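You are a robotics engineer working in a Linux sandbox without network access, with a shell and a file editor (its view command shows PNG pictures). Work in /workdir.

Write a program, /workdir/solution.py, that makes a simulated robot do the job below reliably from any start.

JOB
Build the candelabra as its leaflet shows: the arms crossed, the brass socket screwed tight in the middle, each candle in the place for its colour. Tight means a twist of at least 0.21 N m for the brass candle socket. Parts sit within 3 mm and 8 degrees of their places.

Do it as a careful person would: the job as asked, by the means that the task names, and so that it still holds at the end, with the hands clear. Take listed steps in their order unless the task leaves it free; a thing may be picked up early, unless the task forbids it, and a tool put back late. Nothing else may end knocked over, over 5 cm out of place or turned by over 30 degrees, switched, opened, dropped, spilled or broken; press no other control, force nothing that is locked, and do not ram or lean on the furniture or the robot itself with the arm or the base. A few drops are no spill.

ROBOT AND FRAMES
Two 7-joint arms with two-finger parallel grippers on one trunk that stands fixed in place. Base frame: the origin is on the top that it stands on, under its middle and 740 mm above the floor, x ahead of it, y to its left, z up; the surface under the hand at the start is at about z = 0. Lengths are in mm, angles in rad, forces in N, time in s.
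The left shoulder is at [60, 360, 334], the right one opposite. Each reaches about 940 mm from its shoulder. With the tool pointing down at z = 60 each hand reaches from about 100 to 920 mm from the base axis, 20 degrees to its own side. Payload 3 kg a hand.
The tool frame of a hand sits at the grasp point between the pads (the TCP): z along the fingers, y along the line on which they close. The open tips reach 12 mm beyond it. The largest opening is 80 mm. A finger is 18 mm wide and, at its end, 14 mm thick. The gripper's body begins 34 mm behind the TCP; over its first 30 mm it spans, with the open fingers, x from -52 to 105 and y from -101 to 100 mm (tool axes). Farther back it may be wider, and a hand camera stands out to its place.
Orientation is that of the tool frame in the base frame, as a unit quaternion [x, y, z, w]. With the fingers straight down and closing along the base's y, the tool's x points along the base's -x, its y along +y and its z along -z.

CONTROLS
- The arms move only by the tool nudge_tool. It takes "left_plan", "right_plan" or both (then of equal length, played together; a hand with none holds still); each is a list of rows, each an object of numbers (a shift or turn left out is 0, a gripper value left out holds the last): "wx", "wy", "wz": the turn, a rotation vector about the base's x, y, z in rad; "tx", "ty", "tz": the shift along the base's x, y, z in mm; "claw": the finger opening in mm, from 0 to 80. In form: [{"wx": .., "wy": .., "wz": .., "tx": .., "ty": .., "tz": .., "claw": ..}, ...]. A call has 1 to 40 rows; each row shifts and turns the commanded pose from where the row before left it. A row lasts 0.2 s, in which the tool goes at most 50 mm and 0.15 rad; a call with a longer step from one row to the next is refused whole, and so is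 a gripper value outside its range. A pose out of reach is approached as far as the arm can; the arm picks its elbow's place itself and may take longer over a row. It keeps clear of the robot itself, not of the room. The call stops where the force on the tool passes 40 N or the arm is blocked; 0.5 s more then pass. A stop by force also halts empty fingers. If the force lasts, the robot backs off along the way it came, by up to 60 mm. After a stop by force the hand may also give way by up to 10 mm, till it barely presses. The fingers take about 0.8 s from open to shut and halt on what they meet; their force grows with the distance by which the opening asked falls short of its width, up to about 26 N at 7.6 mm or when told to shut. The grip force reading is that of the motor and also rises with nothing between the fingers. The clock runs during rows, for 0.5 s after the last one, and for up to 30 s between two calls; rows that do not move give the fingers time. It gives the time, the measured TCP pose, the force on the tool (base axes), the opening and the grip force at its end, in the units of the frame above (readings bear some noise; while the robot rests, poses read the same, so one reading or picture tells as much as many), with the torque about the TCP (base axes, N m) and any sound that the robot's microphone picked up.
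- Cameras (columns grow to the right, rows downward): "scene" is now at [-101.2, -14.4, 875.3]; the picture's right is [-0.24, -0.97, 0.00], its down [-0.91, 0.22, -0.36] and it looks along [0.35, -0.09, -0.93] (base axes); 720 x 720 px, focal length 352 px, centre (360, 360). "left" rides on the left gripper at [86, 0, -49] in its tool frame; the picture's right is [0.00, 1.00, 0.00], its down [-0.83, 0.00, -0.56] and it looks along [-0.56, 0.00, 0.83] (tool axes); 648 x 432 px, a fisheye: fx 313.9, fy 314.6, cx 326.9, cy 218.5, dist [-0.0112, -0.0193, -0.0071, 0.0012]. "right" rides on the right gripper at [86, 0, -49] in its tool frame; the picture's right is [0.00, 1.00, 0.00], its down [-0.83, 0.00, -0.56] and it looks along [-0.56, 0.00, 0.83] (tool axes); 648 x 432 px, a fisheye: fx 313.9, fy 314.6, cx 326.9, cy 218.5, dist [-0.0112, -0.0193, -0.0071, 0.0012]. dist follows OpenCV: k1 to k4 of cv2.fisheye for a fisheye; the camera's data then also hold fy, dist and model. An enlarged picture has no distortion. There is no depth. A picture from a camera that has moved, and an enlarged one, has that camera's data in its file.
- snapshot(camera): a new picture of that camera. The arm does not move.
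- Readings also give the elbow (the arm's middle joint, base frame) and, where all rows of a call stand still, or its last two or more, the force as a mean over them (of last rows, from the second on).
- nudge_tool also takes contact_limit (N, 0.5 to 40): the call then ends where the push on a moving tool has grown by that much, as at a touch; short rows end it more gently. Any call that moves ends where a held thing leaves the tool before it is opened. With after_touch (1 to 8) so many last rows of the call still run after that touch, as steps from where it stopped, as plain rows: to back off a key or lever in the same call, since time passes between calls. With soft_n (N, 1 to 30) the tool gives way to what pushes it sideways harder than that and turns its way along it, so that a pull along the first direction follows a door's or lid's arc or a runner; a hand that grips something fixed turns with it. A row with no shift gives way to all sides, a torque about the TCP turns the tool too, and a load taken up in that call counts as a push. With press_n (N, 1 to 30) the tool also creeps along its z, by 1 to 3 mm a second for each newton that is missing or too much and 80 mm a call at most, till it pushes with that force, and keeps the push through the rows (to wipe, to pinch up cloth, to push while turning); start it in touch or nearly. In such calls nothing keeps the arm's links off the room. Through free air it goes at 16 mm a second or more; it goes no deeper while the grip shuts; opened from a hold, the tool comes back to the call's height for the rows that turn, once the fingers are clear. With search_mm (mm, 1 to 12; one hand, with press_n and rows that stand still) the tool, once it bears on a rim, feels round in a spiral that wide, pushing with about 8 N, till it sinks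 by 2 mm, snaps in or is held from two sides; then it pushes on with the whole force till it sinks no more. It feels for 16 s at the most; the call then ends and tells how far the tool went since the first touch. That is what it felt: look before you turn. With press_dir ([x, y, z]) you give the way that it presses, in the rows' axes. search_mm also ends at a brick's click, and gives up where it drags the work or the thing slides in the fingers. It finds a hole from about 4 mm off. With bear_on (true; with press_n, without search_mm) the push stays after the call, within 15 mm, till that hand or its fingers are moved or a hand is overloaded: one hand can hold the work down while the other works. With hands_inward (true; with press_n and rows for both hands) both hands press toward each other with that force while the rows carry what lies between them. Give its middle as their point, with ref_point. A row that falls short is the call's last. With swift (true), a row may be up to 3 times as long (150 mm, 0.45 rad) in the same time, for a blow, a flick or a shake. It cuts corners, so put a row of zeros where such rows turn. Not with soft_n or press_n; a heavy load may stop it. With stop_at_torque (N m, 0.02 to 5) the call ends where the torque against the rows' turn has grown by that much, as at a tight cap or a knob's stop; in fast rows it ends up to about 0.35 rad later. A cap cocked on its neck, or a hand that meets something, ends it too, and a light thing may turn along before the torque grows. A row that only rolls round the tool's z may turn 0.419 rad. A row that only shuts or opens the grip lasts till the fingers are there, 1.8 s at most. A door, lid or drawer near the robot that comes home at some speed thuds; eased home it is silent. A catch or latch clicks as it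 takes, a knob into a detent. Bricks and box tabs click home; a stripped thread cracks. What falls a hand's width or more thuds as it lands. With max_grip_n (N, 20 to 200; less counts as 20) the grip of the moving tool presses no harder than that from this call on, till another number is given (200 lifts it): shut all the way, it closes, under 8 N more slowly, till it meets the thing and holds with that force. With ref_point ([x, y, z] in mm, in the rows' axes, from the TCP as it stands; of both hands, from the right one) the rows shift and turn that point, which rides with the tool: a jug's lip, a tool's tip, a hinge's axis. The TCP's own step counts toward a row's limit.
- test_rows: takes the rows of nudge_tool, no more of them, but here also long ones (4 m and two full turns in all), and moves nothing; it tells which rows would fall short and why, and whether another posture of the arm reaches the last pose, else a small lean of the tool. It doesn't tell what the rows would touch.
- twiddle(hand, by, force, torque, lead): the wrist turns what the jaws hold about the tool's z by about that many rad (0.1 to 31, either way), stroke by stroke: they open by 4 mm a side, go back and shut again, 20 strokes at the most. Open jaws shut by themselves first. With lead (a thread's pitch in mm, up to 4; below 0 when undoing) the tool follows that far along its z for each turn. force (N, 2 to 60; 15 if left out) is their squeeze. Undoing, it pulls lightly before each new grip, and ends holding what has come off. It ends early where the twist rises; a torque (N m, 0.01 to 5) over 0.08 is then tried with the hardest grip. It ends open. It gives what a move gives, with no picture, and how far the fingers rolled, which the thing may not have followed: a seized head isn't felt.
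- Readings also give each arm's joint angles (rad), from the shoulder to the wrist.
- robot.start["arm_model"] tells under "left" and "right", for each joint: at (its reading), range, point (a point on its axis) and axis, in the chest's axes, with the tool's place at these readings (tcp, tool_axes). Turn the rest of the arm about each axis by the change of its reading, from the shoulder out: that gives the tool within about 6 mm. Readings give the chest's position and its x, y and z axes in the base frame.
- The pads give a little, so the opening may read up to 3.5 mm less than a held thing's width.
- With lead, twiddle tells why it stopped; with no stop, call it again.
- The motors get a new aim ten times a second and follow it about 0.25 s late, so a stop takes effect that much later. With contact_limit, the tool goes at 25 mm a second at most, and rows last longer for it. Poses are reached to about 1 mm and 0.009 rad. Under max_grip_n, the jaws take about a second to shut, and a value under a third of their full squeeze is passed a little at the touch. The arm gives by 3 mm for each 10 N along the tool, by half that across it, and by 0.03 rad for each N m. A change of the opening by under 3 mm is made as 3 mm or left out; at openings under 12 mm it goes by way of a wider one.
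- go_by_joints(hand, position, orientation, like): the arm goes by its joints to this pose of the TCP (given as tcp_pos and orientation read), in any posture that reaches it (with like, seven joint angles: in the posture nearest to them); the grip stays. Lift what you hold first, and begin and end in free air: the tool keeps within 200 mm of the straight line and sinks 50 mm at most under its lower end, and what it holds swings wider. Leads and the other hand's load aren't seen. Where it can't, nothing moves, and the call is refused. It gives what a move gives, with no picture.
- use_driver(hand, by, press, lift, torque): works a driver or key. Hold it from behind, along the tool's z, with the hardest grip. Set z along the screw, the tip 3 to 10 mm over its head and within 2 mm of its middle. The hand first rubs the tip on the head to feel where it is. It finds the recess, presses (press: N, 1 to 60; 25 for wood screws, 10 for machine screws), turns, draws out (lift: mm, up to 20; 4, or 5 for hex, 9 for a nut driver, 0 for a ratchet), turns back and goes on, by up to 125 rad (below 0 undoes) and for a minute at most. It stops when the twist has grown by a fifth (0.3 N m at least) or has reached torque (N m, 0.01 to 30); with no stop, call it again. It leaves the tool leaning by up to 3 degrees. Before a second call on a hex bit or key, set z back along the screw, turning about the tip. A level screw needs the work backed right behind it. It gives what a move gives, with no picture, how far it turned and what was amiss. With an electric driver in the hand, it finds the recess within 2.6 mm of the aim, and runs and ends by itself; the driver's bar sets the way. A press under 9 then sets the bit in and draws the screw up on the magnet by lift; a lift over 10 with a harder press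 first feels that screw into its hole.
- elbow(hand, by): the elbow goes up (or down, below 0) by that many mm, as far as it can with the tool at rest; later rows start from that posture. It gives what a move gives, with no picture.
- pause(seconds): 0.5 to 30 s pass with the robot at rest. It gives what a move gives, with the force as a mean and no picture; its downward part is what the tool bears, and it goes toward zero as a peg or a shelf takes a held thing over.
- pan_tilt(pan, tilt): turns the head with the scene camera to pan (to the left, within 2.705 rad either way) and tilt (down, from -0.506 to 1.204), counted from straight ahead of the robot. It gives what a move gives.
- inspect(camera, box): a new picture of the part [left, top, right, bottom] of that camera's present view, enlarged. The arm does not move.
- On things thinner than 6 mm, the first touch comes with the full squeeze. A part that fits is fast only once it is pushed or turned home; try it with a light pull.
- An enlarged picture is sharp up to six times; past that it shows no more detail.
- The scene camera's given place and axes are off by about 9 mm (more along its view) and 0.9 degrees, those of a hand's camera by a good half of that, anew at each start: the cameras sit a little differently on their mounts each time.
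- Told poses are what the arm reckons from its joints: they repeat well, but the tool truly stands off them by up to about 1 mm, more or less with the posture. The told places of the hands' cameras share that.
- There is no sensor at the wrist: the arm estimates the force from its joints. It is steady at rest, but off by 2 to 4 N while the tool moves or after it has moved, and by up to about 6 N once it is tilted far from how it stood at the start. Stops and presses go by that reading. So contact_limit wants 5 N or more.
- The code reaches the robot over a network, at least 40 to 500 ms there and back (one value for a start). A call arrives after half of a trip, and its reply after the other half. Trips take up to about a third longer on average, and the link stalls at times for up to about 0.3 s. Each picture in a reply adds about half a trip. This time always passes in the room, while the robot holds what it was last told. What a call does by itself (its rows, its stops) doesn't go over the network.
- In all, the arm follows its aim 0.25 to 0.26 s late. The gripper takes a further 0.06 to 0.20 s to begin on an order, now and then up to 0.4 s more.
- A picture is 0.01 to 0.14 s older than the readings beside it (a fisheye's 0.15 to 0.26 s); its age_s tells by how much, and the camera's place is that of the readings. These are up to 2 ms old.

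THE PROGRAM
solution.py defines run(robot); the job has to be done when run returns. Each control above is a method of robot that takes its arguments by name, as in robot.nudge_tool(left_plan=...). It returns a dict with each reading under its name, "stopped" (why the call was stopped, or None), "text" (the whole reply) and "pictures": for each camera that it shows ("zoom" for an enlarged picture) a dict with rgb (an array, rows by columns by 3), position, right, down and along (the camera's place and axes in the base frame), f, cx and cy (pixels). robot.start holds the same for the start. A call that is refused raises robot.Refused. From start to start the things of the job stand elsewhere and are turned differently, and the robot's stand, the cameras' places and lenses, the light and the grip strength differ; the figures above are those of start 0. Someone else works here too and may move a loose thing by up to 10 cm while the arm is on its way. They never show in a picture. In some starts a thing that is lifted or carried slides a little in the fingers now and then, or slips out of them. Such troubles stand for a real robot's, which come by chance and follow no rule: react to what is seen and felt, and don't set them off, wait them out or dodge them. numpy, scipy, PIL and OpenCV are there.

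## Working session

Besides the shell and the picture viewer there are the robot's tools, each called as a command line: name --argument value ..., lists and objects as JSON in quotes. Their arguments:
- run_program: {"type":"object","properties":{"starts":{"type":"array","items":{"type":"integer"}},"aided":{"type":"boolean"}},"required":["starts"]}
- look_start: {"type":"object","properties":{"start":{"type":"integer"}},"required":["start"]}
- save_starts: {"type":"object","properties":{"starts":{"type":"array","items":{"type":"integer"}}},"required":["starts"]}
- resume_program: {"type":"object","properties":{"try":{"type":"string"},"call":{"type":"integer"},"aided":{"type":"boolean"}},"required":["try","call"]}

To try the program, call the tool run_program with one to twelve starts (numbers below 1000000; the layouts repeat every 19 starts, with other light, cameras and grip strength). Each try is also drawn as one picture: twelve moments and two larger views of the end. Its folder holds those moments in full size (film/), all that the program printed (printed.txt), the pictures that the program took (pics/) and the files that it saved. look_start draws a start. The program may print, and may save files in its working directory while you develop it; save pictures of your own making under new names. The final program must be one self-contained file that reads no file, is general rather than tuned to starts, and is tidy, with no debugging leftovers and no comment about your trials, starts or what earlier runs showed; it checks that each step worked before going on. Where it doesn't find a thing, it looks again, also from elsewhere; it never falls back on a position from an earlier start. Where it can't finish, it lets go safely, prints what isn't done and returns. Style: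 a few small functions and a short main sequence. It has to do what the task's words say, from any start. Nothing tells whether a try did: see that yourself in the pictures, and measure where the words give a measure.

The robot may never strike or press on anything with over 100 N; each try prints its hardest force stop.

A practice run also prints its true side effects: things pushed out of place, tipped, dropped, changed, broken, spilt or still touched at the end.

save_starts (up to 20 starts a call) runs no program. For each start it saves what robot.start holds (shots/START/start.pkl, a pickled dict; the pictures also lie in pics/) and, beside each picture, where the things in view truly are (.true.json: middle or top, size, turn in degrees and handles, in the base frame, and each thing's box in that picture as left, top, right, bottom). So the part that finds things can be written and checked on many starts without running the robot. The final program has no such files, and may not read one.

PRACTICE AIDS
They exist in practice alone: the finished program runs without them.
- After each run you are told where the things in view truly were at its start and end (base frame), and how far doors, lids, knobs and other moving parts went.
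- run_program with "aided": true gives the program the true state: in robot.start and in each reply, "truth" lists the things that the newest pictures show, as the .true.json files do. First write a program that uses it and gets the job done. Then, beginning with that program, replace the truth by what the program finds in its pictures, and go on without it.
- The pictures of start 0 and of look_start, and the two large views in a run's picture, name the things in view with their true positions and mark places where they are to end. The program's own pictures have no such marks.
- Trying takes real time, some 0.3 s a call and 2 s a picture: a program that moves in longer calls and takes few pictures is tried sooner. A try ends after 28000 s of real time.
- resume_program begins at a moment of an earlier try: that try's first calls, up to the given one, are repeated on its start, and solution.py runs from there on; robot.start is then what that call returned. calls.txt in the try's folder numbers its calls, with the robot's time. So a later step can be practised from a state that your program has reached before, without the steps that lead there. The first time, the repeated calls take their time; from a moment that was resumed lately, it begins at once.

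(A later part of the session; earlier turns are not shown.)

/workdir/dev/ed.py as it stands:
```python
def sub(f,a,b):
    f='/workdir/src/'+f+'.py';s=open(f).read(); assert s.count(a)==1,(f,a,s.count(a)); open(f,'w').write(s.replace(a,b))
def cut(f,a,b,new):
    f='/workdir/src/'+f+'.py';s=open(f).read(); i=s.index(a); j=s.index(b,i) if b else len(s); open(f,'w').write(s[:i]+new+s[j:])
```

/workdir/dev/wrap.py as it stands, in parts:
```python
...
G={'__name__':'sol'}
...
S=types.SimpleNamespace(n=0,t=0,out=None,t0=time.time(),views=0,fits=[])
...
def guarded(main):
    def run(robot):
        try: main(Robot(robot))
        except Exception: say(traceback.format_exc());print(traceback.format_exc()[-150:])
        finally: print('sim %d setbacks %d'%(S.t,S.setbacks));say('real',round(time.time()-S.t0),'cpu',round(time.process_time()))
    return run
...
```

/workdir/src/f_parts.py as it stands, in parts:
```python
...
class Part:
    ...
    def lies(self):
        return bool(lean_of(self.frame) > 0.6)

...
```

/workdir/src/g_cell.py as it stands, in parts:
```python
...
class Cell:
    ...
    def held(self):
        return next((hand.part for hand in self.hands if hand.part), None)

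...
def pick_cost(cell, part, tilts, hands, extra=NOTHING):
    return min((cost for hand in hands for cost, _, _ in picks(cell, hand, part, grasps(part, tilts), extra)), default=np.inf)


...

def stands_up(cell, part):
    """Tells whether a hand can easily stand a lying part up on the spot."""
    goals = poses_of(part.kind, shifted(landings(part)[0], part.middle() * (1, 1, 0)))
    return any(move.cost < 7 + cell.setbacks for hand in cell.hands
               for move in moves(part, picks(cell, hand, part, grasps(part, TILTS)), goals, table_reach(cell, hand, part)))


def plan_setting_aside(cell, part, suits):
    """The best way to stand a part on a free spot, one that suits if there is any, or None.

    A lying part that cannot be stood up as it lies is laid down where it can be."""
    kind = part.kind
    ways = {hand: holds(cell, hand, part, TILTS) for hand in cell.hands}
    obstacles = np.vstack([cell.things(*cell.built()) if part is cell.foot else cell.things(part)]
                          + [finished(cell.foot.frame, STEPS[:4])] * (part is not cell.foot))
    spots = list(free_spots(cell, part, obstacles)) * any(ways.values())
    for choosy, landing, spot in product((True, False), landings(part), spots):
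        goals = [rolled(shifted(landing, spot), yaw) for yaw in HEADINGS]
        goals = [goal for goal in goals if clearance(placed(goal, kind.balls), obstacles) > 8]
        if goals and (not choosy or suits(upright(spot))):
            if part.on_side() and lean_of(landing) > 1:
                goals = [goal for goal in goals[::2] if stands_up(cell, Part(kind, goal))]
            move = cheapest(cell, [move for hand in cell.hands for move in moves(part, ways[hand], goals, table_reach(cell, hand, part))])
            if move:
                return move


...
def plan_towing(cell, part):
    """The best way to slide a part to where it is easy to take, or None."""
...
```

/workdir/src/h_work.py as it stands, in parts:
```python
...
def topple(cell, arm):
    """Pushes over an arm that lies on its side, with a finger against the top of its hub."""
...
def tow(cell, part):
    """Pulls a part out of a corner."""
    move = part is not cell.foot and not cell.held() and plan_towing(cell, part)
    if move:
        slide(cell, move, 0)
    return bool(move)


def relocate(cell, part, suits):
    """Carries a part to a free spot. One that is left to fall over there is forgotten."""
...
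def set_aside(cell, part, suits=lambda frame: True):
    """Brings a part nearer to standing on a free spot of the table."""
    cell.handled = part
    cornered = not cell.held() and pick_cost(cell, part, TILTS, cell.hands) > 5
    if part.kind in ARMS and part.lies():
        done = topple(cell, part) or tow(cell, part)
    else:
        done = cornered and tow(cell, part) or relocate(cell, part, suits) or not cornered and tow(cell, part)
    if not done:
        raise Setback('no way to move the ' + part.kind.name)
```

```bash
cd /workdir/dev; cat > e3.py <<'E'
from ed import *
sub('g_cell','''def stands_up(cell, part):
    """Tells whether a hand can easily stand a lying part up on the spot."""''','''def stands_up(cell, part, limit):
    """Tells whether a hand can stand a lying part up on the spot at less than this cost."""''')
sub('g_cell','move.cost < 7 + cell.setbacks for','move.cost < limit for')
sub('g_cell','if stands_up(cell, Part(kind, goal))]','if stands_up(cell, Part(kind, goal), 7 if choosy else 10)]')
sub('h_work','''    cornered = not cell.held() and pick_cost(cell, part, TILTS, cell.hands) > 5
    if part.kind in ARMS and part.lies():
        done = topple(cell, part) or tow(cell, part)
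    else:
        done = cornered and tow(cell, part) or relocate(cell, part, suits) or not cornered and tow(cell, part)
''','''    if part.kind in ARMS and part.lies():
        done = topple(cell, part) or tow(cell, part)
    else:
        cornered = not cell.held() and part is not cell.foot and pick_cost(cell, part, TILTS, cell.hands) > 5
        done = cornered and tow(cell, part) or relocate(cell, part, suits)
''')
sub('h_work','move = part is not cell.foot and not cell.held() and plan_towing(cell, part)','move = plan_towing(cell, part)')
E
python e3.py; sed -i 's/^def slide(cell,m,o): print(.*$/def slide(cell,m,o): print("  drag",m.part.kind.name,m.part.frame[:2,3].round(),"->",m.goal[:2,3].round(),round(m.cost,1));_dr(cell,m,o);m.part.frame=m.goal;m.part.vetted=False/' mock.py; ls ../runs | grep -E "^02[012]" | tr '\n' ' '; (OMP_NUM_THREADS=1 timeout 500 python -u mock.py 022_start55 022_start50 > m1.txt 2>&1 &  OMP_NUM_THREADS=1 timeout 500 python -u mock.py 022_start51 022_start53 022_start54 > m2.txt 2>&1; wait); cat m1.txt m2.txt
```

```text
020_start0 020_start1 020_start10 020_start11 020_start2 020_start3 020_start4 020_start5 020_start6 020_start7 020_start8 020_start9 021_start38 021_start39 021_start40 021_start41 021_start42 021_start43 021_start44 021_start45 021_start46 021_start47 021_start48 021_start49 022_start50 022_start51 022_start52 022_start53 022_start54 022_start55 022_start56 022_start57 022_start59 022_start60 022_start67 022_start68 == 022_start55
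  rehearse [155. -66.] 0.02 inf
  rehearse [155. -66.] 1.59 5.73
  rehearse [250. -80.] 0.0 3.26
  rehearse [250. 100.] 0.0 2.5
  aside foot [155. -66.] -> [250. 100.] 
  rehearse [250. 100.] 0.52 3.36
  rehearse [250. 100.] 2.09 2.82
  aside long bead [167. 248.] -> [190. -80.] 
  aside round bead [187. 185.] -> [470.  20.] 
  aside drip pan [ 196. -292.] -> [ 270. -100.] 
  drag brass socket [312.  14.] -> [312. -56.] 5.3
  aside brass socket [312.  14.] -> [312. -56.] lies
  aside brass socket [312. -56.] -> [250. -23.] lies
  aside brass socket [250. -23.] -> [410. -20.] 
  aside long arm [ 67. 123.] -> [170. -40.] 
  stroke ('right', np.float64(-2.88), np.float64(4.7))
  aside drip pan [ 255. -457.] -> [ 310. -140.] 
   l2.9 l3.3 r1.6 l3.7 r4.5 r1.3 r0.7 r3.2 l1.6 l3.8 r4.1 r3.0 l1.3 l2.6 r3.4 r1.4 r0.9 r1.0 r1.6 r0.9
   sim 1352 s, calls 518, oracle 126, cpu 164 s
      hits
      (67, 'nudge', -8, array([ 197., -292.,   61.]), [], 2)
      (68, 'joints', -8, array([ 197., -292.,   61.]), [], 2)
== 022_start50
  rehearse [231. -44.] -0.62 2.14
  rehearse [231. -44.] 0.95 2.01
  drag long arm [331. 222.] -> [331. 362.] 3.4
  aside long arm [331. 222.] -> [331. 362.] 
  aside brass socket [248. 196.] -> [392. 392.] lies
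  aside brass socket [392. 392.] -> [410. 400.] 
  aside silver socket [ 205. -320.] -> [ 370. -300.] 
  aside silver socket [ 379. -386.] -> [ 350. -400.] 
  stroke ('left', np.float64(-2.88), np.float64(5.0))
  aside drip pan [ 196. -503.] -> [ 330. -220.] 
   l0.8 l2.7 l0.4 r1.9 l1.2 l0.3 l1.3 l1.2 l2.3 r4.0 r4.1 r0.8 l2.0 r2.2 r3.9 r1.9 r0.9 r1.2 r1.0 l2.2
   sim 1156 s, calls 431, oracle 110, cpu 51 s
      hits
      (50, 'nudge', -3, array([ 206., -320.,   74.]), [], 2)
      (51, 'joints', -3, array([ 206., -320.,   74.]), [], 2)
== 022_start51
  rehearse [ 145. -104.] 0.24 inf
  rehearse [ 145. -104.] 1.81 inf
  rehearse [350. 400.] 0.0 inf
  rehearse [430. 400.] 0.0 inf
  rehearse [530. 400.] 0.0 inf
  rehearse [ 210. -140.] 0.0 3.61
  rehearse [390. -60.] 0.0 1.22
  aside foot [ 145. -104.] -> [390. -60.] 
  rehearse [390. -60.] 0.52 0.96
  rehearse [390. -60.] 2.09 1.05
  aside long arm [269. 120.] -> [550. 400.] 
  aside round bead [287. -61.] -> [210.   0.] 
  aside drip pan [ 332. -155.] -> [ 410. -360.] 
  aside drip pan [ 412. -161.] -> [230. 120.] 
  aside brass socket [173.  74.] -> [430. 401.] lies
  aside brass socket [430. 401.] -> [410. 400.] 
  stroke ('left', np.float64(-2.88), np.float64(4.5))
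   l0.4 l0.4 l0.7 r0.9 l2.9 r0.9 l1.7 r2.5 r3.6 r3.6 r3.9 l1.0 l1.1 r1.7 r3.1 r1.4 r0.6 r0.6 l0.9 l0.9
   sim 1187 s, calls 459, oracle 115, cpu 71 s
      hits
== 022_start53
  rehearse [298.  46.] 0.13 1.27
  rehearse [298.  46.] 1.7 1.34
  aside round bead [185. 417.] -> [550. 100.] 
  aside drip pan [ 141. -255.] -> [ 350. -280.] 
  aside drip pan [439.  40.] -> [570. 180.] 
  aside brass socket [472. 559.] -> [550. 320.] 
  aside silver socket [ 206. -299.] -> [ 310. -160.] 
  aside silver socket [186.  60.] -> [ 210. -120.] 
  stroke ('left', np.float64(-2.88), np.float64(4.8))
   l1.3 r3.1 r0.4 r2.4 l2.2 l0.6 l0.6 l0.8 l1.5 r2.2 l4.2 l0.6 l1.4 r1.5 l0.8 r1.8 r0.3 l2.0 l0.7 l2.3
   sim 1111 s, calls 424, oracle 111, cpu 45 s
      hits
== 022_start54
  rehearse [231.   8.] 0.52 2.29
  rehearse [231.   8.] 2.09 1.99
  aside short arm [358. 309.] -> [310. 400.] 
  aside brass collar [210. 305.] -> [310. 220.] 
  aside drip pan [ 335. -505.] -> [ 410. -160.] 
  aside brass socket [505. 218.] -> [570. 400.] 
  stroke ('left', np.float64(-2.88), np.float64(4.8))
   r1.0 r1.8 r1.3 l3.2 r1.5 r0.3 l1.1 r2.4 l1.4 l2.9 r5.4 r1.8 l1.4 r1.9 r1.1 r1.2 r1.1 l1.6 r2.4 r1.5
   sim 1139 s, calls 423, oracle 101, cpu 44 s
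      hits
```

```bash
cd /workdir; cat > solution.py <<'E'
import sys,os; sys.path.insert(0,'/workdir/dev')
os.environ['OMP_NUM_THREADS']=os.environ['OPENBLAS_NUM_THREADS']='1'
import wrap
wrap.S.cap=3200
run=wrap.guarded(wrap.G['run'])
E
cp -r src dev/src_023; df -h /workdir | tail -1; du -sh runs
```

```text
/dev/vda        252G  8.0G   74G  10% /
6.4G	runs
```

run_program --starts '[105,109,113,112,103,98,110,95,96,97,99,100]'

```text
start 105: the program ran to its end; ended at 865 s after 686 calls; force stops 1, the hardest at 40 N; side effects: none; picture: runs/023_start105/film.png
truly, at the start (base frame, mm): candelabra foot middle [196.0, -193.0, 67.0], turned 143.0 degrees; long wooden bead middle [232.0, -58.0, 17.0], turned -106.0 degrees; long candle arm middle [255.0, 130.0, 13.0], turned -90.0 degrees; round wooden bead middle [481.0, -185.0, 13.0], turned -56.0 degrees; short candle arm middle [333.0, 88.0, 13.0], turned -63.0 degrees; brass collar middle [356.0, 287.0, 6.0], turned -176.0 degrees; drip pan middle [147.0, -40.0, 5.0], turned 32.0 degrees; drip pan middle [384.0, -580.0, 5.0], turned -179.0 degrees; silver candle socket middle [453.0, -85.0, 20.0], turned -113.0 degrees; drip pan middle [93.0, -466.0, 5.0], turned -155.0 degrees; silver candle socket middle [320.0, -213.0, 20.0], turned -158.0 degrees; drip pan middle [390.0, -280.0, 5.0], turned -90.0 degrees; silver candle socket middle [265.0, -413.0, 20.0], turned -157.0 degrees; drip pan middle [408.0, -175.0, 5.0], turned 170.0 degrees; silver candle socket middle [441.0, -491.0, 20.0], turned 79.0 degrees; red dinner candle middle [450.0, 114.0, 50.0], turned -85.0 degrees
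truly, at the end (base frame, mm): candelabra foot middle [270.0, -140.0, 67.0], turned 165.0 degrees; long wooden bead middle [232.0, -58.0, 17.0], turned -106.0 degrees; long candle arm middle [255.0, 130.0, 13.0], turned -90.0 degrees; round wooden bead middle [481.0, -185.0, 13.0], turned -56.0 degrees; short candle arm middle [333.0, 88.0, 13.0], turned -63.0 degrees; brass collar middle [356.0, 287.0, 6.0], turned -176.0 degrees; drip pan middle [190.0, 79.0, 5.0], turned -28.0 degrees; drip pan middle [384.0, -580.0, 5.0], turned -179.0 degrees; silver candle socket middle [453.0, -85.0, 20.0], turned -113.0 degrees; drip pan middle [109.0, -444.0, 5.0], turned -134.0 degrees; silver candle socket middle [320.0, -213.0, 20.0], turned -158.0 degrees; drip pan middle [390.0, -280.0, 5.0], turned -90.0 degrees; silver candle socket middle [265.0, -413.0, 20.0], turned -157.0 degrees; drip pan middle [392.0, -379.0, 5.0], turned 140.0 degrees; silver candle socket middle [441.0, -491.0, 20.0], turned 79.0 degrees; red dinner candle middle [450.0, 114.0, 50.0], turned -85.0 degrees
Not done (gave up after twelve tries): long bead, long arm, round bead, short arm, brass collar, drip pan, bra
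sim 865 setbacks 12

start 109: the program ran to its end; ended at 1426 s after 939 calls; force stops 0; side effects: none; picture: runs/023_start109/film.png
truly, at the start (base frame, mm): candelabra foot middle [373.0, -104.0, 67.0], turned 169.0 degrees; long wooden bead middle [347.0, 195.0, 17.0], turned -85.0 degrees; long candle arm middle [293.0, 181.0, 13.0], turned -85.0 degrees; round wooden bead middle [113.0, -178.0, 13.0], turned 16.0 degrees; short candle arm middle [37.0, 143.0, 13.0], turned 30.0 degrees; brass collar middle [237.0, 91.0, 6.0], turned -13.0 degrees; drip pan middle [257.0, -87.0, 5.0], turned -178.0 degrees; drip pan middle [291.0, -296.0, 5.0], turned 123.0 degrees; silver candle socket middle [362.0, -298.0, 20.0], turned -126.0 degrees; drip pan middle [286.0, -599.0, 5.0], turned 31.0 degrees; silver candle socket middle [355.0, -208.0, 20.0], turned 142.0 degrees; drip pan middle [430.0, -608.0, 5.0], turned 129.0 degrees; silver candle socket middle [454.0, -326.0, 20.0], turned 29.0 degrees; drip pan middle [249.0, -200.0, 5.0], turned -68.0 degrees; silver candle socket middle [397.0, -444.0, 20.0], turned 177.0 degrees; red dinner candle middle [436.0, 149.0, 50.0], turned -73.0 degrees
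truly, at the end (base frame, mm): candelabra foot middle [374.0, -108.0, 67.0], turned 167.0 degrees; long wooden bead middle [374.0, -108.0, 47.0], turned -71.0 degrees; long candle arm middle [374.0, -109.0, 76.0], turned 167.0 degrees; round wooden bead middle [374.0, -108.0, 86.0], turned 79.0 degrees; short candle arm middle [374.0, -108.0, 111.0], turned 77.0 degrees; brass collar middle [374.0, -108.0, 114.0], turned 12.0 degrees; drip pan middle [471.0, -131.0, 77.0], turned 82.0 degrees; drip pan middle [389.0, -42.0, 112.0], turned 140.0 degrees; silver candle socket middle [276.0, -86.0, 96.0], turned -80.0 degrees; drip pan middle [358.0, -175.0, 112.0], turned -28.0 degrees; silver candle socket middle [358.0, -174.0, 131.0], turned 148.0 degrees; drip pan middle [374.0, -108.0, 124.0], turned -149.0 degrees; silver candle socket middle [471.0, -131.0, 96.0], turned 151.0 degrees; drip pan middle [276.0, -85.0, 77.0], turned -37.0 degrees; silver candle socket middle [389.0, -42.0, 131.0], turned -106.0 degrees; red dinner candle middle [374.0, -108.0, 186.0], turned -144.0 degrees
sim 1426 setbacks 4

start 113: the program ran to its end; ended at 1467 s after 835 calls; force stops 0; side effects: none; picture: runs/023_start113/film.png
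truly, at the start (base frame, mm): candelabra foot middle [437.0, -110.0, 67.0], turned 91.0 degrees; long wooden bead middle [511.0, 78.0, 17.0], turned -72.0 degrees; long candle arm middle [113.0, -46.0, 13.0], turned -100.0 degrees; round wooden bead middle [589.0, -124.0, 13.0], turned -105.0 degrees; short candle arm middle [170.0, 216.0, 13.0], turned 1.0 degrees; brass collar middle [533.0, 318.0, 6.0], turned 124.0 degrees; drip pan middle [175.0, -381.0, 5.0], turned -83.0 degrees; drip pan middle [245.0, -183.0, 5.0], turned -76.0 degrees; silver candle socket middle [337.0, -122.0, 20.0], turned 132.0 degrees; drip pan middle [269.0, -489.0, 5.0], turned -32.0 degrees; silver candle socket middle [413.0, -415.0, 20.0], turned 13.0 degrees; drip pan middle [370.0, -557.0, 5.0], turned -138.0 degrees; silver candle socket middle [461.0, -457.0, 20.0], turned 178.0 degrees; drip pan middle [412.0, -255.0, 5.0], turned -157.0 degrees; red dinner candle middle [388.0, 144.0, 50.0], turned -98.0 degrees; cream dinner candle middle [401.0, 235.0, 50.0], turned -98.0 degrees
truly, at the end (base frame, mm): candelabra foot middle [437.0, -111.0, 67.0], turned 90.0 degrees; long wooden bead middle [438.0, -111.0, 47.0], turned -53.0 degrees; long candle arm middle [437.0, -111.0, 76.0], turned -89.0 degrees; round wooden bead middle [437.0, -111.0, 86.0], turned 32.0 degrees; short candle arm middle [437.0, -111.0, 111.0], turned -180.0 degrees; brass collar middle [437.0, -111.0, 114.0], turned 124.0 degrees; drip pan middle [370.0, -112.0, 112.0], turned -93.0 degrees; drip pan middle [437.0, -11.0, 77.0], turned -76.0 degrees; silver candle socket middle [436.0, -11.0, 96.0], turned 162.0 degrees; drip pan middle [505.0, -111.0, 112.0], turned -105.0 degrees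; silver candle socket middle [369.0, -111.0, 131.0], turned 41.0 degrees; drip pan middle [439.0, -211.0, 77.0], turned -33.0 degrees; silver candle socket middle [438.0, -211.0, 96.0], turned -108.0 degrees; drip pan middle [438.0, -112.0, 124.0], turned -125.0 degrees; silver candle socket middle [505.0, -111.0, 131.0], turned 72.0 degrees; red dinner candle middle [438.0, -111.0, 186.0], turned -117.0 degrees
sim 1467 setbacks 0

start 112: the program ran to its end; ended at 663 s after 320 calls; force stops 0; side effects: none; picture: runs/023_start112/film.png
truly, at the start (base frame, mm): candelabra foot middle [155.0, -66.0, 67.0], turned -87.0 degrees; long wooden bead middle [167.0, 247.0, 17.0], turned 114.0 degrees; long candle arm middle [66.0, 122.0, 13.0], turned -180.0 degrees; round wooden bead middle [187.0, 184.0, 13.0], turned -28.0 degrees; short candle arm middle [401.0, 417.0, 13.0], turned 158.0 degrees; brass collar middle [353.0, 19.0, 6.0], turned 89.0 degrees; drip pan middle [251.0, -374.0, 5.0], turned 27.0 degrees; drip pan middle [255.0, -457.0, 5.0], turned -87.0 degrees; silver candle socket middle [232.0, -163.0, 20.0], turned -117.0 degrees; drip pan middle [197.0, -291.0, 5.0], turned 146.0 degrees; silver candle socket middle [346.0, -265.0, 20.0], turned -62.0 degrees; drip pan middle [173.0, -207.0, 5.0], turned 177.0 degrees; silver candle socket middle [286.0, -218.0, 20.0], turned -162.0 degrees; drip pan middle [349.0, -129.0, 5.0], turned 66.0 degrees; silver candle socket middle [346.0, -376.0, 20.0], turned -115.0 degrees; red dinner candle middle [394.0, 226.0, 50.0], turned -54.0 degrees
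truly, at the end (base frame, mm): candelabra foot middle [250.0, 100.0, 67.0], turned -120.0 degrees; long wooden bead middle [250.0, 100.0, 47.0], turned 101.0 degrees; long candle arm middle [470.0, 20.0, 13.0], turned -61.0 degrees; round wooden bead middle [187.0, 184.0, 13.0], turned -28.0 degrees; short candle arm middle [401.0, 417.0, 13.0], turned 158.0 degrees; brass collar middle [353.0, 19.0, 6.0], turned 89.0 degrees; drip pan middle [251.0, -374.0, 5.0], turned 27.0 degrees; drip pan middle [255.0, -457.0, 5.0], turned -87.0 degrees; silver candle socket middle [232.0, -163.0, 20.0], turned -117.0 degrees; drip pan middle [271.0, -99.0, 5.0], turned -169.0 degrees; silver candle socket middle [346.0, -265.0, 20.0], turned -62.0 degrees; drip pan middle [173.0, -207.0, 5.0], turned 177.0 degrees; silver candle socket middle [286.0, -218.0, 20.0], turned -162.0 degrees; drip pan middle [349.0, -129.0, 5.0], turned 66.0 degrees; silver candle socket middle [346.0, -376.0, 20.0], turned -115.0 degrees; red dinner candle middle [394.0, 226.0, 50.0], turned -54.0 degrees
Not done (gave up after twelve tries): long arm, round bead, short arm, brass collar, drip pan, brass socket, 
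sim 663 setbacks 12

start 103: the program ran to its end; ended at 2209 s after 1384 calls; force stops 0; side effects: none; picture: runs/023_start103/film.png
truly, at the start (base frame, mm): candelabra foot middle [239.0, -11.0, 67.0], turned 158.0 degrees; long wooden bead middle [166.0, 294.0, 17.0], turned 45.0 degrees; long candle arm middle [487.0, 60.0, 13.0], turned 66.0 degrees; round wooden bead middle [6.0, 88.0, 13.0], turned 103.0 degrees; short candle arm middle [249.0, 159.0, 13.0], turned -100.0 degrees; brass collar middle [119.0, 113.0, 6.0], turned -41.0 degrees; drip pan middle [86.0, -64.0, 5.0], turned 30.0 degrees; silver candle socket middle [335.0, -234.0, 20.0], turned 179.0 degrees; drip pan middle [230.0, -407.0, 5.0], turned 59.0 degrees; silver candle socket middle [400.0, -282.0, 20.0], turned 79.0 degrees; drip pan middle [137.0, -199.0, 5.0], turned -10.0 degrees; silver candle socket middle [314.0, -312.0, 20.0], turned 87.0 degrees; drip pan middle [231.0, -308.0, 5.0], turned 77.0 degrees; silver candle socket middle [406.0, -425.0, 20.0], turned -135.0 degrees; red dinner candle middle [345.0, 203.0, 50.0], turned -102.0 degrees; cream dinner candle middle [365.0, 293.0, 50.0], turned -102.0 degrees
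truly, at the end (base frame, mm): candelabra foot middle [239.0, -11.0, 67.0], turned 157.0 degrees; long wooden bead middle [239.0, -11.0, 47.0], turned 37.0 degrees; long candle arm middle [239.0, -11.0, 76.0], turned -25.0 degrees; round wooden bead middle [239.0, -11.0, 86.0], turned -72.0 degrees; short candle arm middle [239.0, -11.0, 111.0], turned -114.0 degrees; brass collar middle [239.0, -11.0, 114.0], turned -36.0 degrees; drip pan middle [239.0, -11.0, 124.0], turned 64.0 degrees; drip pan middle [267.0, 51.0, 112.0], turned -117.0 degrees; silver candle socket middle [148.0, 31.0, 96.0], turned -165.0 degrees; drip pan middle [211.0, -73.0, 112.0], turned 94.0 degrees; silver candle socket middle [267.0, 51.0, 131.0], turned 25.0 degrees; drip pan middle [330.0, -52.0, 77.0], turned -125.0 degrees; silver candle socket middle [330.0, -52.0, 96.0], turned 17.0 degrees; drip pan middle [148.0, 31.0, 77.0], turned 173.0 degrees; silver candle socket middle [212.0, -73.0, 131.0], turned 178.0 degrees; red dinner candle middle [239.0, -11.0, 186.0], turned -144.0 degrees
sim 2208 setbacks 12

start 98: the program ran to its end; ended at 1294 s after 954 calls; force stops 0; side effects: none; picture: runs/023_start98/film.png
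truly, at the start (base frame, mm): candelabra foot middle [220.0, 60.0, 67.0], turned 41.0 degrees; long wooden bead middle [568.0, 483.0, 17.0], turned -45.0 degrees; long candle arm middle [167.0, 333.0, 13.0], turned -100.0 degrees; round wooden bead middle [623.0, 391.0, 13.0], turned 2.0 degrees; short candle arm middle [288.0, 239.0, 13.0], turned 57.0 degrees; brass collar middle [374.0, 447.0, 6.0], turned 157.0 degrees; drip pan middle [336.0, -378.0, 5.0], turned 172.0 degrees; drip pan middle [348.0, -37.0, 5.0], turned 154.0 degrees; silver candle socket middle [423.0, 8.0, 20.0], turned -30.0 degrees; drip pan middle [518.0, 63.0, 5.0], turned -38.0 degrees; silver candle socket middle [363.0, -218.0, 20.0], turned 36.0 degrees; drip pan middle [147.0, -100.0, 5.0], turned 179.0 degrees; silver candle socket middle [213.0, -297.0, 20.0], turned 75.0 degrees; drip pan middle [109.0, -233.0, 5.0], turned -85.0 degrees; silver candle socket middle [460.0, -253.0, 20.0], turned -161.0 degrees; red dinner candle middle [459.0, 307.0, 50.0], turned -88.0 degrees
truly, at the end (base frame, mm): candelabra foot middle [218.0, 59.0, 67.0], turned 40.0 degrees; long wooden bead middle [219.0, 58.0, 47.0], turned -125.0 degrees; long candle arm middle [218.0, 59.0, 76.0], turned 37.0 degrees; round wooden bead middle [218.0, 59.0, 86.0], turned 11.0 degrees; short candle arm middle [218.0, 59.0, 111.0], turned 128.0 degrees; brass collar middle [218.0, 59.0, 114.0], turned -164.0 degrees; drip pan middle [175.0, 112.0, 112.0], turned 150.0 degrees; drip pan middle [217.0, 59.0, 124.0], turned -124.0 degrees; silver candle socket middle [298.0, 119.0, 96.0], turned 22.0 degrees; drip pan middle [298.0, 118.0, 77.0], turned -151.0 degrees; silver candle socket middle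 [260.0, 5.0, 131.0], turned 29.0 degrees; drip pan middle [260.0, 5.0, 112.0], turned -7.0 degrees; silver candle socket middle [176.0, 112.0, 131.0], turned 69.0 degrees; drip pan middle [138.0, -1.0, 77.0], turned 117.0 degrees; silver candle socket middle [138.0, -2.0, 96.0], turned -6.0 degrees; red dinner candle middle [218.0, 59.0, 186.0], turned 115.0 degrees
sim 1294 setbacks 1

start 110: the program ran to its end; ended at 1161 s after 925 calls; force stops 0; side effects: none; picture: runs/023_start110/film.png
truly, at the start (base frame, mm): candelabra foot middle [298.0, 47.0, 67.0], turned -84.0 degrees; long wooden bead middle [525.0, 247.0, 17.0], turned -120.0 degrees; long candle arm middle [264.0, 249.0, 13.0], turned -91.0 degrees; round wooden bead middle [185.0, 417.0, 13.0], turned -91.0 degrees; short candle arm middle [312.0, 310.0, 13.0], turned -90.0 degrees; brass collar middle [520.0, 382.0, 6.0], turned -56.0 degrees; drip pan middle [416.0, -84.0, 5.0], turned 146.0 degrees; drip pan middle [440.0, 40.0, 5.0], turned -147.0 degrees; silver candle socket middle [186.0, 62.0, 20.0], turned -151.0 degrees; drip pan middle [165.0, -36.0, 5.0], turned -20.0 degrees; silver candle socket middle [377.0, -187.0, 20.0], turned 161.0 degrees; drip pan middle [420.0, -426.0, 5.0], turned 113.0 degrees; silver candle socket middle [283.0, -229.0, 20.0], turned -25.0 degrees; drip pan middle [141.0, -253.0, 5.0], turned -103.0 degrees; silver candle socket middle [206.0, -297.0, 20.0], turned -22.0 degrees; red dinner candle middle [425.0, 287.0, 50.0], turned -80.0 degrees
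truly, at the end (base frame, mm): candelabra foot middle [298.0, 46.0, 67.0], turned -84.0 degrees; long wooden bead middle [297.0, 46.0, 47.0], turned -84.0 degrees; long candle arm middle [298.0, 46.0, 76.0], turned -174.0 degrees; round wooden bead middle [298.0, 46.0, 86.0], turned 80.0 degrees; short candle arm middle [298.0, 46.0, 111.0], turned -85.0 degrees; brass collar middle [298.0, 47.0, 114.0], turned -108.0 degrees; drip pan middle [397.0, 56.0, 77.0], turned 46.0 degrees; drip pan middle [298.0, 46.0, 124.0], turned -173.0 degrees; silver candle socket middle [398.0, 56.0, 96.0], turned 140.0 degrees; drip pan middle [303.0, -22.0, 112.0], turned 76.0 degrees; silver candle socket middle [292.0, 114.0, 131.0], turned -165.0 degrees; drip pan middle [199.0, 36.0, 77.0], turned 148.0 degrees; silver candle socket middle [303.0, -22.0, 131.0], turned -6.0 degrees; drip pan middle [292.0, 114.0, 112.0], turned 67.0 degrees; silver candle socket middle [198.0, 36.0, 96.0], turned 104.0 degrees; red dinner candle middle [298.0, 46.0, 186.0], turned -99.0 degrees
sim 1160 setbacks 1

start 95: the program ran to its end; ended at 1285 s after 970 calls; force stops 0; side effects: none; picture: runs/023_start95/film.png
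truly, at the start (base frame, mm): candelabra foot middle [366.0, -228.0, 67.0], turned -71.0 degrees; long wooden bead middle [294.0, 277.0, 17.0], turned -40.0 degrees; long candle arm middle [254.0, 0.0, 13.0], turned -6.0 degrees; round wooden bead middle [251.0, -154.0, 13.0], turned 72.0 degrees; short candle arm middle [567.0, 180.0, 13.0], turned -128.0 degrees; brass collar middle [514.0, -45.0, 6.0], turned -167.0 degrees; drip pan middle [179.0, -148.0, 5.0], turned 23.0 degrees; drip pan middle [204.0, -335.0, 5.0], turned 81.0 degrees; silver candle socket middle [576.0, -142.0, 20.0], turned 11.0 degrees; drip pan middle [285.0, -600.0, 5.0], turned 72.0 degrees; silver candle socket middle [429.0, -392.0, 20.0], turned -42.0 degrees; silver candle socket middle [331.0, -403.0, 20.0], turned 121.0 degrees; drip pan middle [177.0, -228.0, 5.0], turned -89.0 degrees; red dinner candle middle [452.0, 149.0, 50.0], turned -97.0 degrees; cream dinner candle middle [464.0, 241.0, 50.0], turned -97.0 degrees; cream dinner candle middle [446.0, 104.0, 50.0], turned -97.0 degrees
truly, at the end (base frame, mm): candelabra foot middle [366.0, -229.0, 67.0], turned -72.0 degrees; long wooden bead middle [366.0, -230.0, 47.0], turned -131.0 degrees; long candle arm middle [366.0, -229.0, 76.0], turned -73.0 degrees; round wooden bead middle [366.0, -229.0, 86.0], turned 41.0 degrees; short candle arm middle [366.0, -229.0, 111.0], turned -168.0 degrees; brass collar middle [367.0, -229.0, 114.0], turned 145.0 degrees; drip pan middle [367.0, -229.0, 124.0], turned 5.0 degrees; drip pan middle [299.0, -244.0, 112.0], turned -64.0 degrees; silver candle socket middle [394.0, -326.0, 96.0], turned 25.0 degrees; drip pan middle [394.0, -325.0, 77.0], turned -166.0 degrees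; silver candle socket middle [432.0, -215.0, 131.0], turned 47.0 degrees; drip pan middle [338.0, -134.0, 77.0], turned 79.0 degrees; silver candle socket middle [300.0, -243.0, 131.0], turned 101.0 degrees; drip pan middle [433.0, -215.0, 112.0], turned 42.0 degrees; silver candle socket middle [337.0, -133.0, 96.0], turned 73.0 degrees; red dinner candle middle [366.0, -229.0, 186.0], turned -92.0 degrees
sim 1284 setbacks 1

start 96: the program ran to its end; ended at 1137 s after 852 calls; force stops 0; side effects: none; picture: runs/023_start96/film.png
truly, at the start (base frame, mm): candelabra foot middle [407.0, 101.0, 67.0], turned 93.0 degrees; long wooden bead middle [133.0, 183.0, 17.0], turned -16.0 degrees; long candle arm middle [179.0, 511.0, 13.0], turned 127.0 degrees; round wooden bead middle [355.0, 332.0, 13.0], turned -71.0 degrees; short candle arm middle [302.0, 474.0, 13.0], turned 95.0 degrees; brass collar middle [278.0, 296.0, 6.0], turned -131.0 degrees; drip pan middle [278.0, 64.0, 5.0], turned -89.0 degrees; drip pan middle [385.0, -33.0, 5.0], turned -79.0 degrees; silver candle socket middle [245.0, 241.0, 20.0], turned -89.0 degrees; drip pan middle [77.0, 74.0, 5.0], turned -98.0 degrees; silver candle socket middle [340.0, -98.0, 20.0], turned 57.0 degrees; drip pan middle [171.0, 59.0, 5.0], turned 158.0 degrees; silver candle socket middle [145.0, -118.0, 20.0], turned -47.0 degrees; drip pan middle [285.0, -172.0, 5.0], turned -156.0 degrees; silver candle socket middle [266.0, -255.0, 20.0], turned -140.0 degrees; red dinner candle middle [420.0, 511.0, 50.0], turned -93.0 degrees
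truly, at the end (base frame, mm): candelabra foot middle [407.0, 102.0, 67.0], turned 93.0 degrees; long wooden bead middle [408.0, 102.0, 47.0], turned -42.0 degrees; long candle arm middle [407.0, 102.0, 76.0], turned -178.0 degrees; round wooden bead middle [407.0, 102.0, 86.0], turned 82.0 degrees; short candle arm middle [407.0, 102.0, 111.0], turned -87.0 degrees; brass collar middle [408.0, 102.0, 114.0], turned -128.0 degrees; drip pan middle [506.0, 105.0, 77.0], turned -57.0 degrees; drip pan middle [410.0, 35.0, 112.0], turned -166.0 degrees; silver candle socket middle [307.0, 99.0, 96.0], turned -103.0 degrees; drip pan middle [403.0, 170.0, 112.0], turned -49.0 degrees; silver candle socket middle [507.0, 105.0, 96.0], turned 74.0 degrees; drip pan middle [408.0, 102.0, 124.0], turned 85.0 degrees; silver candle socket middle [410.0, 35.0, 131.0], turned 2.0 degrees; drip pan middle [306.0, 99.0, 77.0], turned -79.0 degrees; silver candle socket middle [403.0, 170.0, 131.0], turned -122.0 degrees; red dinner candle middle [406.0, 102.0, 186.0], turned -161.0 degrees
sim 1136 setbacks 0

start 97: the program ran to its end; ended at 1472 s after 882 calls; force stops 0; side effects: none; picture: runs/023_start97/film.png
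truly, at the start (base frame, mm): candelabra foot middle [361.0, 15.0, 67.0], turned -72.0 degrees; long wooden bead middle [320.0, 259.0, 17.0], turned 73.0 degrees; long candle arm middle [220.0, 166.0, 13.0], turned -70.0 degrees; round wooden bead middle [471.0, 466.0, 13.0], turned 156.0 degrees; short candle arm middle [574.0, 236.0, 13.0], turned -101.0 degrees; drip pan middle [337.0, 183.0, 5.0], turned 59.0 degrees; drip pan middle [372.0, -367.0, 5.0], turned 177.0 degrees; silver candle socket middle [544.0, 60.0, 20.0], turned -82.0 degrees; drip pan middle [76.0, -180.0, 5.0], turned 46.0 degrees; silver candle socket middle [297.0, -170.0, 20.0], turned -38.0 degrees; drip pan middle [160.0, 1.0, 5.0], turned -96.0 degrees; silver candle socket middle [279.0, -250.0, 20.0], turned 140.0 degrees; drip pan middle [155.0, -91.0, 5.0], turned -85.0 degrees; silver candle socket middle [291.0, -304.0, 20.0], turned 171.0 degrees; red dinner candle middle [440.0, 250.0, 50.0], turned -83.0 degrees; cream dinner candle middle [429.0, 342.0, 50.0], turned -83.0 degrees
truly, at the end (base frame, mm): candelabra foot middle [362.0, 7.0, 67.0], turned -71.0 degrees; long wooden bead middle [363.0, 7.0, 47.0], turned 76.0 degrees; long candle arm middle [362.0, 7.0, 76.0], turned -161.0 degrees; round wooden bead middle [363.0, 8.0, 86.0], turned 142.0 degrees; short candle arm middle [362.0, 8.0, 111.0], turned 105.0 degrees; brass collar middle [362.0, 8.0, 114.0], turned 41.0 degrees; drip pan middle [363.0, 8.0, 124.0], turned 91.0 degrees; drip pan middle [345.0, 73.0, 112.0], turned -123.0 degrees; silver candle socket middle [379.0, -58.0, 131.0], turned -105.0 degrees; drip pan middle [380.0, -58.0, 112.0], turned 90.0 degrees; silver candle socket middle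 [457.0, 40.0, 96.0], turned -33.0 degrees; drip pan middle [268.0, -25.0, 77.0], turned 58.0 degrees; silver candle socket middle [267.0, -25.0, 96.0], turned -154.0 degrees; drip pan middle [457.0, 40.0, 77.0], turned -99.0 degrees; silver candle socket middle [345.0, 73.0, 131.0], turned 127.0 degrees; red dinner candle middle [362.0, 7.0, 186.0], turned -104.0 degrees
sim 1471 setbacks 1

start 99: the program ran to its end; ended at 1333 s after 934 calls; force stops 0; side effects: none; picture: runs/023_start99/film.png
truly, at the start (base frame, mm): candelabra foot middle [546.0, -77.0, 67.0], turned 93.0 degrees; long wooden bead middle [566.0, 175.0, 17.0], turned -135.0 degrees; long candle arm middle [173.0, 4.0, 13.0], turned -83.0 degrees; round wooden bead middle [200.0, -154.0, 13.0], turned -93.0 degrees; short candle arm middle [320.0, 298.0, 13.0], turned 99.0 degrees; brass collar middle [393.0, 304.0, 6.0], turned 145.0 degrees; drip pan middle [263.0, -22.0, 5.0], turned 30.0 degrees; drip pan middle [281.0, -383.0, 5.0], turned 166.0 degrees; silver candle socket middle [279.0, -118.0, 20.0], turned -169.0 degrees; silver candle socket middle [324.0, -308.0, 20.0], turned -177.0 degrees; drip pan middle [408.0, -172.0, 5.0], turned 102.0 degrees; silver candle socket middle [438.0, -377.0, 20.0], turned 24.0 degrees; drip pan middle [396.0, -444.0, 5.0], turned 119.0 degrees; silver candle socket middle [294.0, -517.0, 20.0], turned 74.0 degrees; red dinner candle middle [411.0, 82.0, 50.0], turned -108.0 degrees; cream dinner candle middle [439.0, 170.0, 50.0], turned -108.0 degrees
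truly, at the end (base frame, mm): candelabra foot middle [471.0, 399.0, 67.0], turned 179.0 degrees; long wooden bead middle [472.0, 399.0, 47.0], turned -107.0 degrees; long candle arm middle [471.0, 399.0, 76.0], turned -91.0 degrees; round wooden bead middle [471.0, 399.0, 86.0], turned -64.0 degrees; short candle arm middle [472.0, 399.0, 111.0], turned -3.0 degrees; brass collar middle [471.0, 399.0, 114.0], turned 97.0 degrees; drip pan middle [473.0, 499.0, 77.0], turned 67.0 degrees; drip pan middle [403.0, 402.0, 112.0], turned 163.0 degrees; silver candle socket middle [472.0, 499.0, 96.0], turned -170.0 degrees; drip pan middle [470.0, 300.0, 77.0], turned -76.0 degrees; silver candle socket middle [470.0, 300.0, 96.0], turned -57.0 degrees; drip pan middle [471.0, 399.0, 124.0], turned 144.0 degrees; silver candle socket middle [539.0, 397.0, 131.0], turned 127.0 degrees; drip pan middle [540.0, 396.0, 112.0], turned -139.0 degrees; silver candle socket middle [403.0, 402.0, 131.0], turned -139.0 degrees; red dinner candle middle [471.0, 399.0, 186.0], turned -123.0 degrees
sim 1332 setbacks 0

start 100: the program ran to its end; ended at 1205 s after 937 calls; force stops 0; side effects: none; picture: runs/023_start100/film.png
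truly, at the start (base frame, mm): candelabra foot middle [310.0, -223.0, 67.0], turned 175.0 degrees; long wooden bead middle [397.0, -42.0, 17.0], turned -47.0 degrees; long candle arm middle [204.0, 241.0, 13.0], turned 68.0 degrees; round wooden bead middle [287.0, 19.0, 13.0], turned 27.0 degrees; short candle arm middle [335.0, 203.0, 13.0], turned -89.0 degrees; brass collar middle [536.0, 256.0, 6.0], turned -158.0 degrees; drip pan middle [204.0, 23.0, 5.0], turned 132.0 degrees; drip pan middle [339.0, -337.0, 5.0], turned -38.0 degrees; silver candle socket middle [191.0, -224.0, 20.0], turned 36.0 degrees; drip pan middle [316.0, -493.0, 5.0], turned 88.0 degrees; silver candle socket middle [439.0, -282.0, 20.0], turned 134.0 degrees; drip pan middle [497.0, -77.0, 5.0], turned -148.0 degrees; silver candle socket middle [467.0, -368.0, 20.0], turned -91.0 degrees; drip pan middle [222.0, -62.0, 5.0], turned 103.0 degrees; silver candle socket middle [348.0, -564.0, 20.0], turned 95.0 degrees; red dinner candle middle [464.0, 109.0, 50.0], turned -82.0 degrees
truly, at the end (base frame, mm): candelabra foot middle [310.0, -223.0, 67.0], turned 175.0 degrees; long wooden bead middle [311.0, -223.0, 47.0], turned -97.0 degrees; long candle arm middle [310.0, -223.0, 76.0], turned -96.0 degrees; round wooden bead middle [310.0, -223.0, 86.0], turned 5.0 degrees; short candle arm middle [310.0, -223.0, 111.0], turned -6.0 degrees; brass collar middle [310.0, -222.0, 114.0], turned 120.0 degrees; drip pan middle [300.0, -323.0, 77.0], turned 36.0 degrees; drip pan middle [377.0, -230.0, 112.0], turned 74.0 degrees; silver candle socket middle [321.0, -123.0, 96.0], turned -45.0 degrees; drip pan middle [243.0, -216.0, 112.0], turned 127.0 degrees; silver candle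 socket middle [300.0, -323.0, 96.0], turned 84.0 degrees; drip pan middle [311.0, -223.0, 124.0], turned -140.0 degrees; silver candle socket middle [378.0, -230.0, 131.0], turned -68.0 degrees; drip pan middle [321.0, -123.0, 77.0], turned 83.0 degrees; silver candle socket middle [243.0, -216.0, 131.0], turned 132.0 degrees; red dinner candle middle [310.0, -223.0, 186.0], turned -97.0 degrees
sim 1204 setbacks 0
```

```bash
cd /workdir/runs; for k in 105 112 103 109 98 110 95 97; do echo == $k; grep -E "PRINT|SLIDE|TOPPLE|Error" 023_start$k/log.txt | cut -c1-125; done
```

```text
== 105
 180  227.5| SLIDE right drip pan cost 6.6 at [  93.05 -467.34] -> [ 233.05 -467.34    0.  ]
 189  240.5| PRINT Setback: the fingers missed the drip pan
 227  282.4| SLIDE right drip pan cost 14.4 at [  93.54 -460.25] -> [ 233.54 -460.25    0.  ]
 235  296.1| PRINT Setback: the fingers missed the drip pan
 259  314.6| SLIDE right drip pan cost 16.4 at [  95.05 -457.25] -> [ 235.05 -457.25    0.  ]
 281  337.1| SLIDE right drip pan cost 16.5 at [  95.47 -456.79] -> [ 235.47 -456.79    0.  ]
 301  364.7| PRINT Setback: no way to move the drip pan
 371  454.4| PRINT Setback: no way to move the drip pan
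 431  526.9| PRINT Setback: no way to move the drip pan
 448  549.1| PRINT Setback: no way to move the drip pan
 510  634.8| PRINT Setback: no way to move the drip pan
 526  651.1| PRINT Setback: no way to move the drip pan
 573  714.7| PRINT Setback: no way to move the drip pan
 637  798.2| PRINT Setback: no way to move the drip pan
 653  814.9| PRINT Setback: no way to move the drip pan
 685  859.7| PRINT Setback: no way to move the drip pan
 685  859.7| PRINT Not done (gave up after twelve tries): long bead, long arm, round bead, short arm, brass collar, drip pan,
== 112
 202  323.2| SLIDE left brass socket cost 1.7 at [316.08  15.62] -> [246.08 -54.38  15.  ]
 300  513.4| PRINT Setback: no clear way for the left arm
 301  513.4| PRINT Setback: no clear way for the left arm
 302  513.4| PRINT Setback: no clear way for the left arm
 303  513.4| PRINT Setback: no clear way for the left arm
 303  513.4| PRINT Setback: no clear way for the left arm
 303  513.4| PRINT Setback: no clear way for the left arm
 303  513.4| PRINT Setback: no clear way for the left arm
 303  513.4| PRINT Setback: no clear way for the left arm
 303  513.4| PRINT Setback: no clear way for the left arm
 303  513.4| PRINT Setback: no clear way for the left arm
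 303  513.4| PRINT Setback: no clear way for the left arm
 303  513.4| PRINT Setback: no clear way for the left arm
 303  513.4| PRINT Not done (gave up after twelve tries): long arm, round bead, short arm, brass collar, drip pan, brass sock
== 103
 154  229.9| PRINT Setback: the fingers did not get around the long bead
 182  258.4| PRINT Setback: the fingers did not get around the long bead
 245  398.0| PRINT Setback: the round bead is not where it was
 368  588.0| PRINT Setback: the long arm slipped out of the fingers
 498  799.4| PRINT Setback: the place for the short arm is not where it was
 511  817.6| PRINT Setback: the place for the short arm is not where it was
 822 1350.5| PRINT Setback: the right arm did not get through
 896 1460.7| PRINT Setback: the silver socket slipped out of the fingers
 947 1541.6| PRINT Setback: the silver socket slipped out of the fingers
1084 1741.8| PRINT Setback: the silver socket slipped out of the fingers
1109 1788.2| PRINT Setback: the silver socket is not where it was
1298 2069.0| PRINT Setback: the orange candle slipped out of the fingers
== 109
 130  181.7| PRINT Setback: the left arm did not get through
 165  230.3| PRINT Setback: the left arm did not get through
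 307  446.1| PRINT Setback: the long arm slipped out of the fingers
 351  515.2| PRINT Setback: the long arm slipped out of the fingers
== 98
 160  180.1| SLIDE right long arm cost 3.3 at [167.06 332.39] -> [237.06 332.39   0.  ]
 250  310.9| PRINT Setback: the brass socket is not where it was
== 110
 322  378.7| PRINT Setback: the short arm is not where it was
== 95
 129  161.6| PRINT Setback: the drip pan is not where it was
== 97
 501  884.1| PRINT Setback: the fingers missed the drip pan
```

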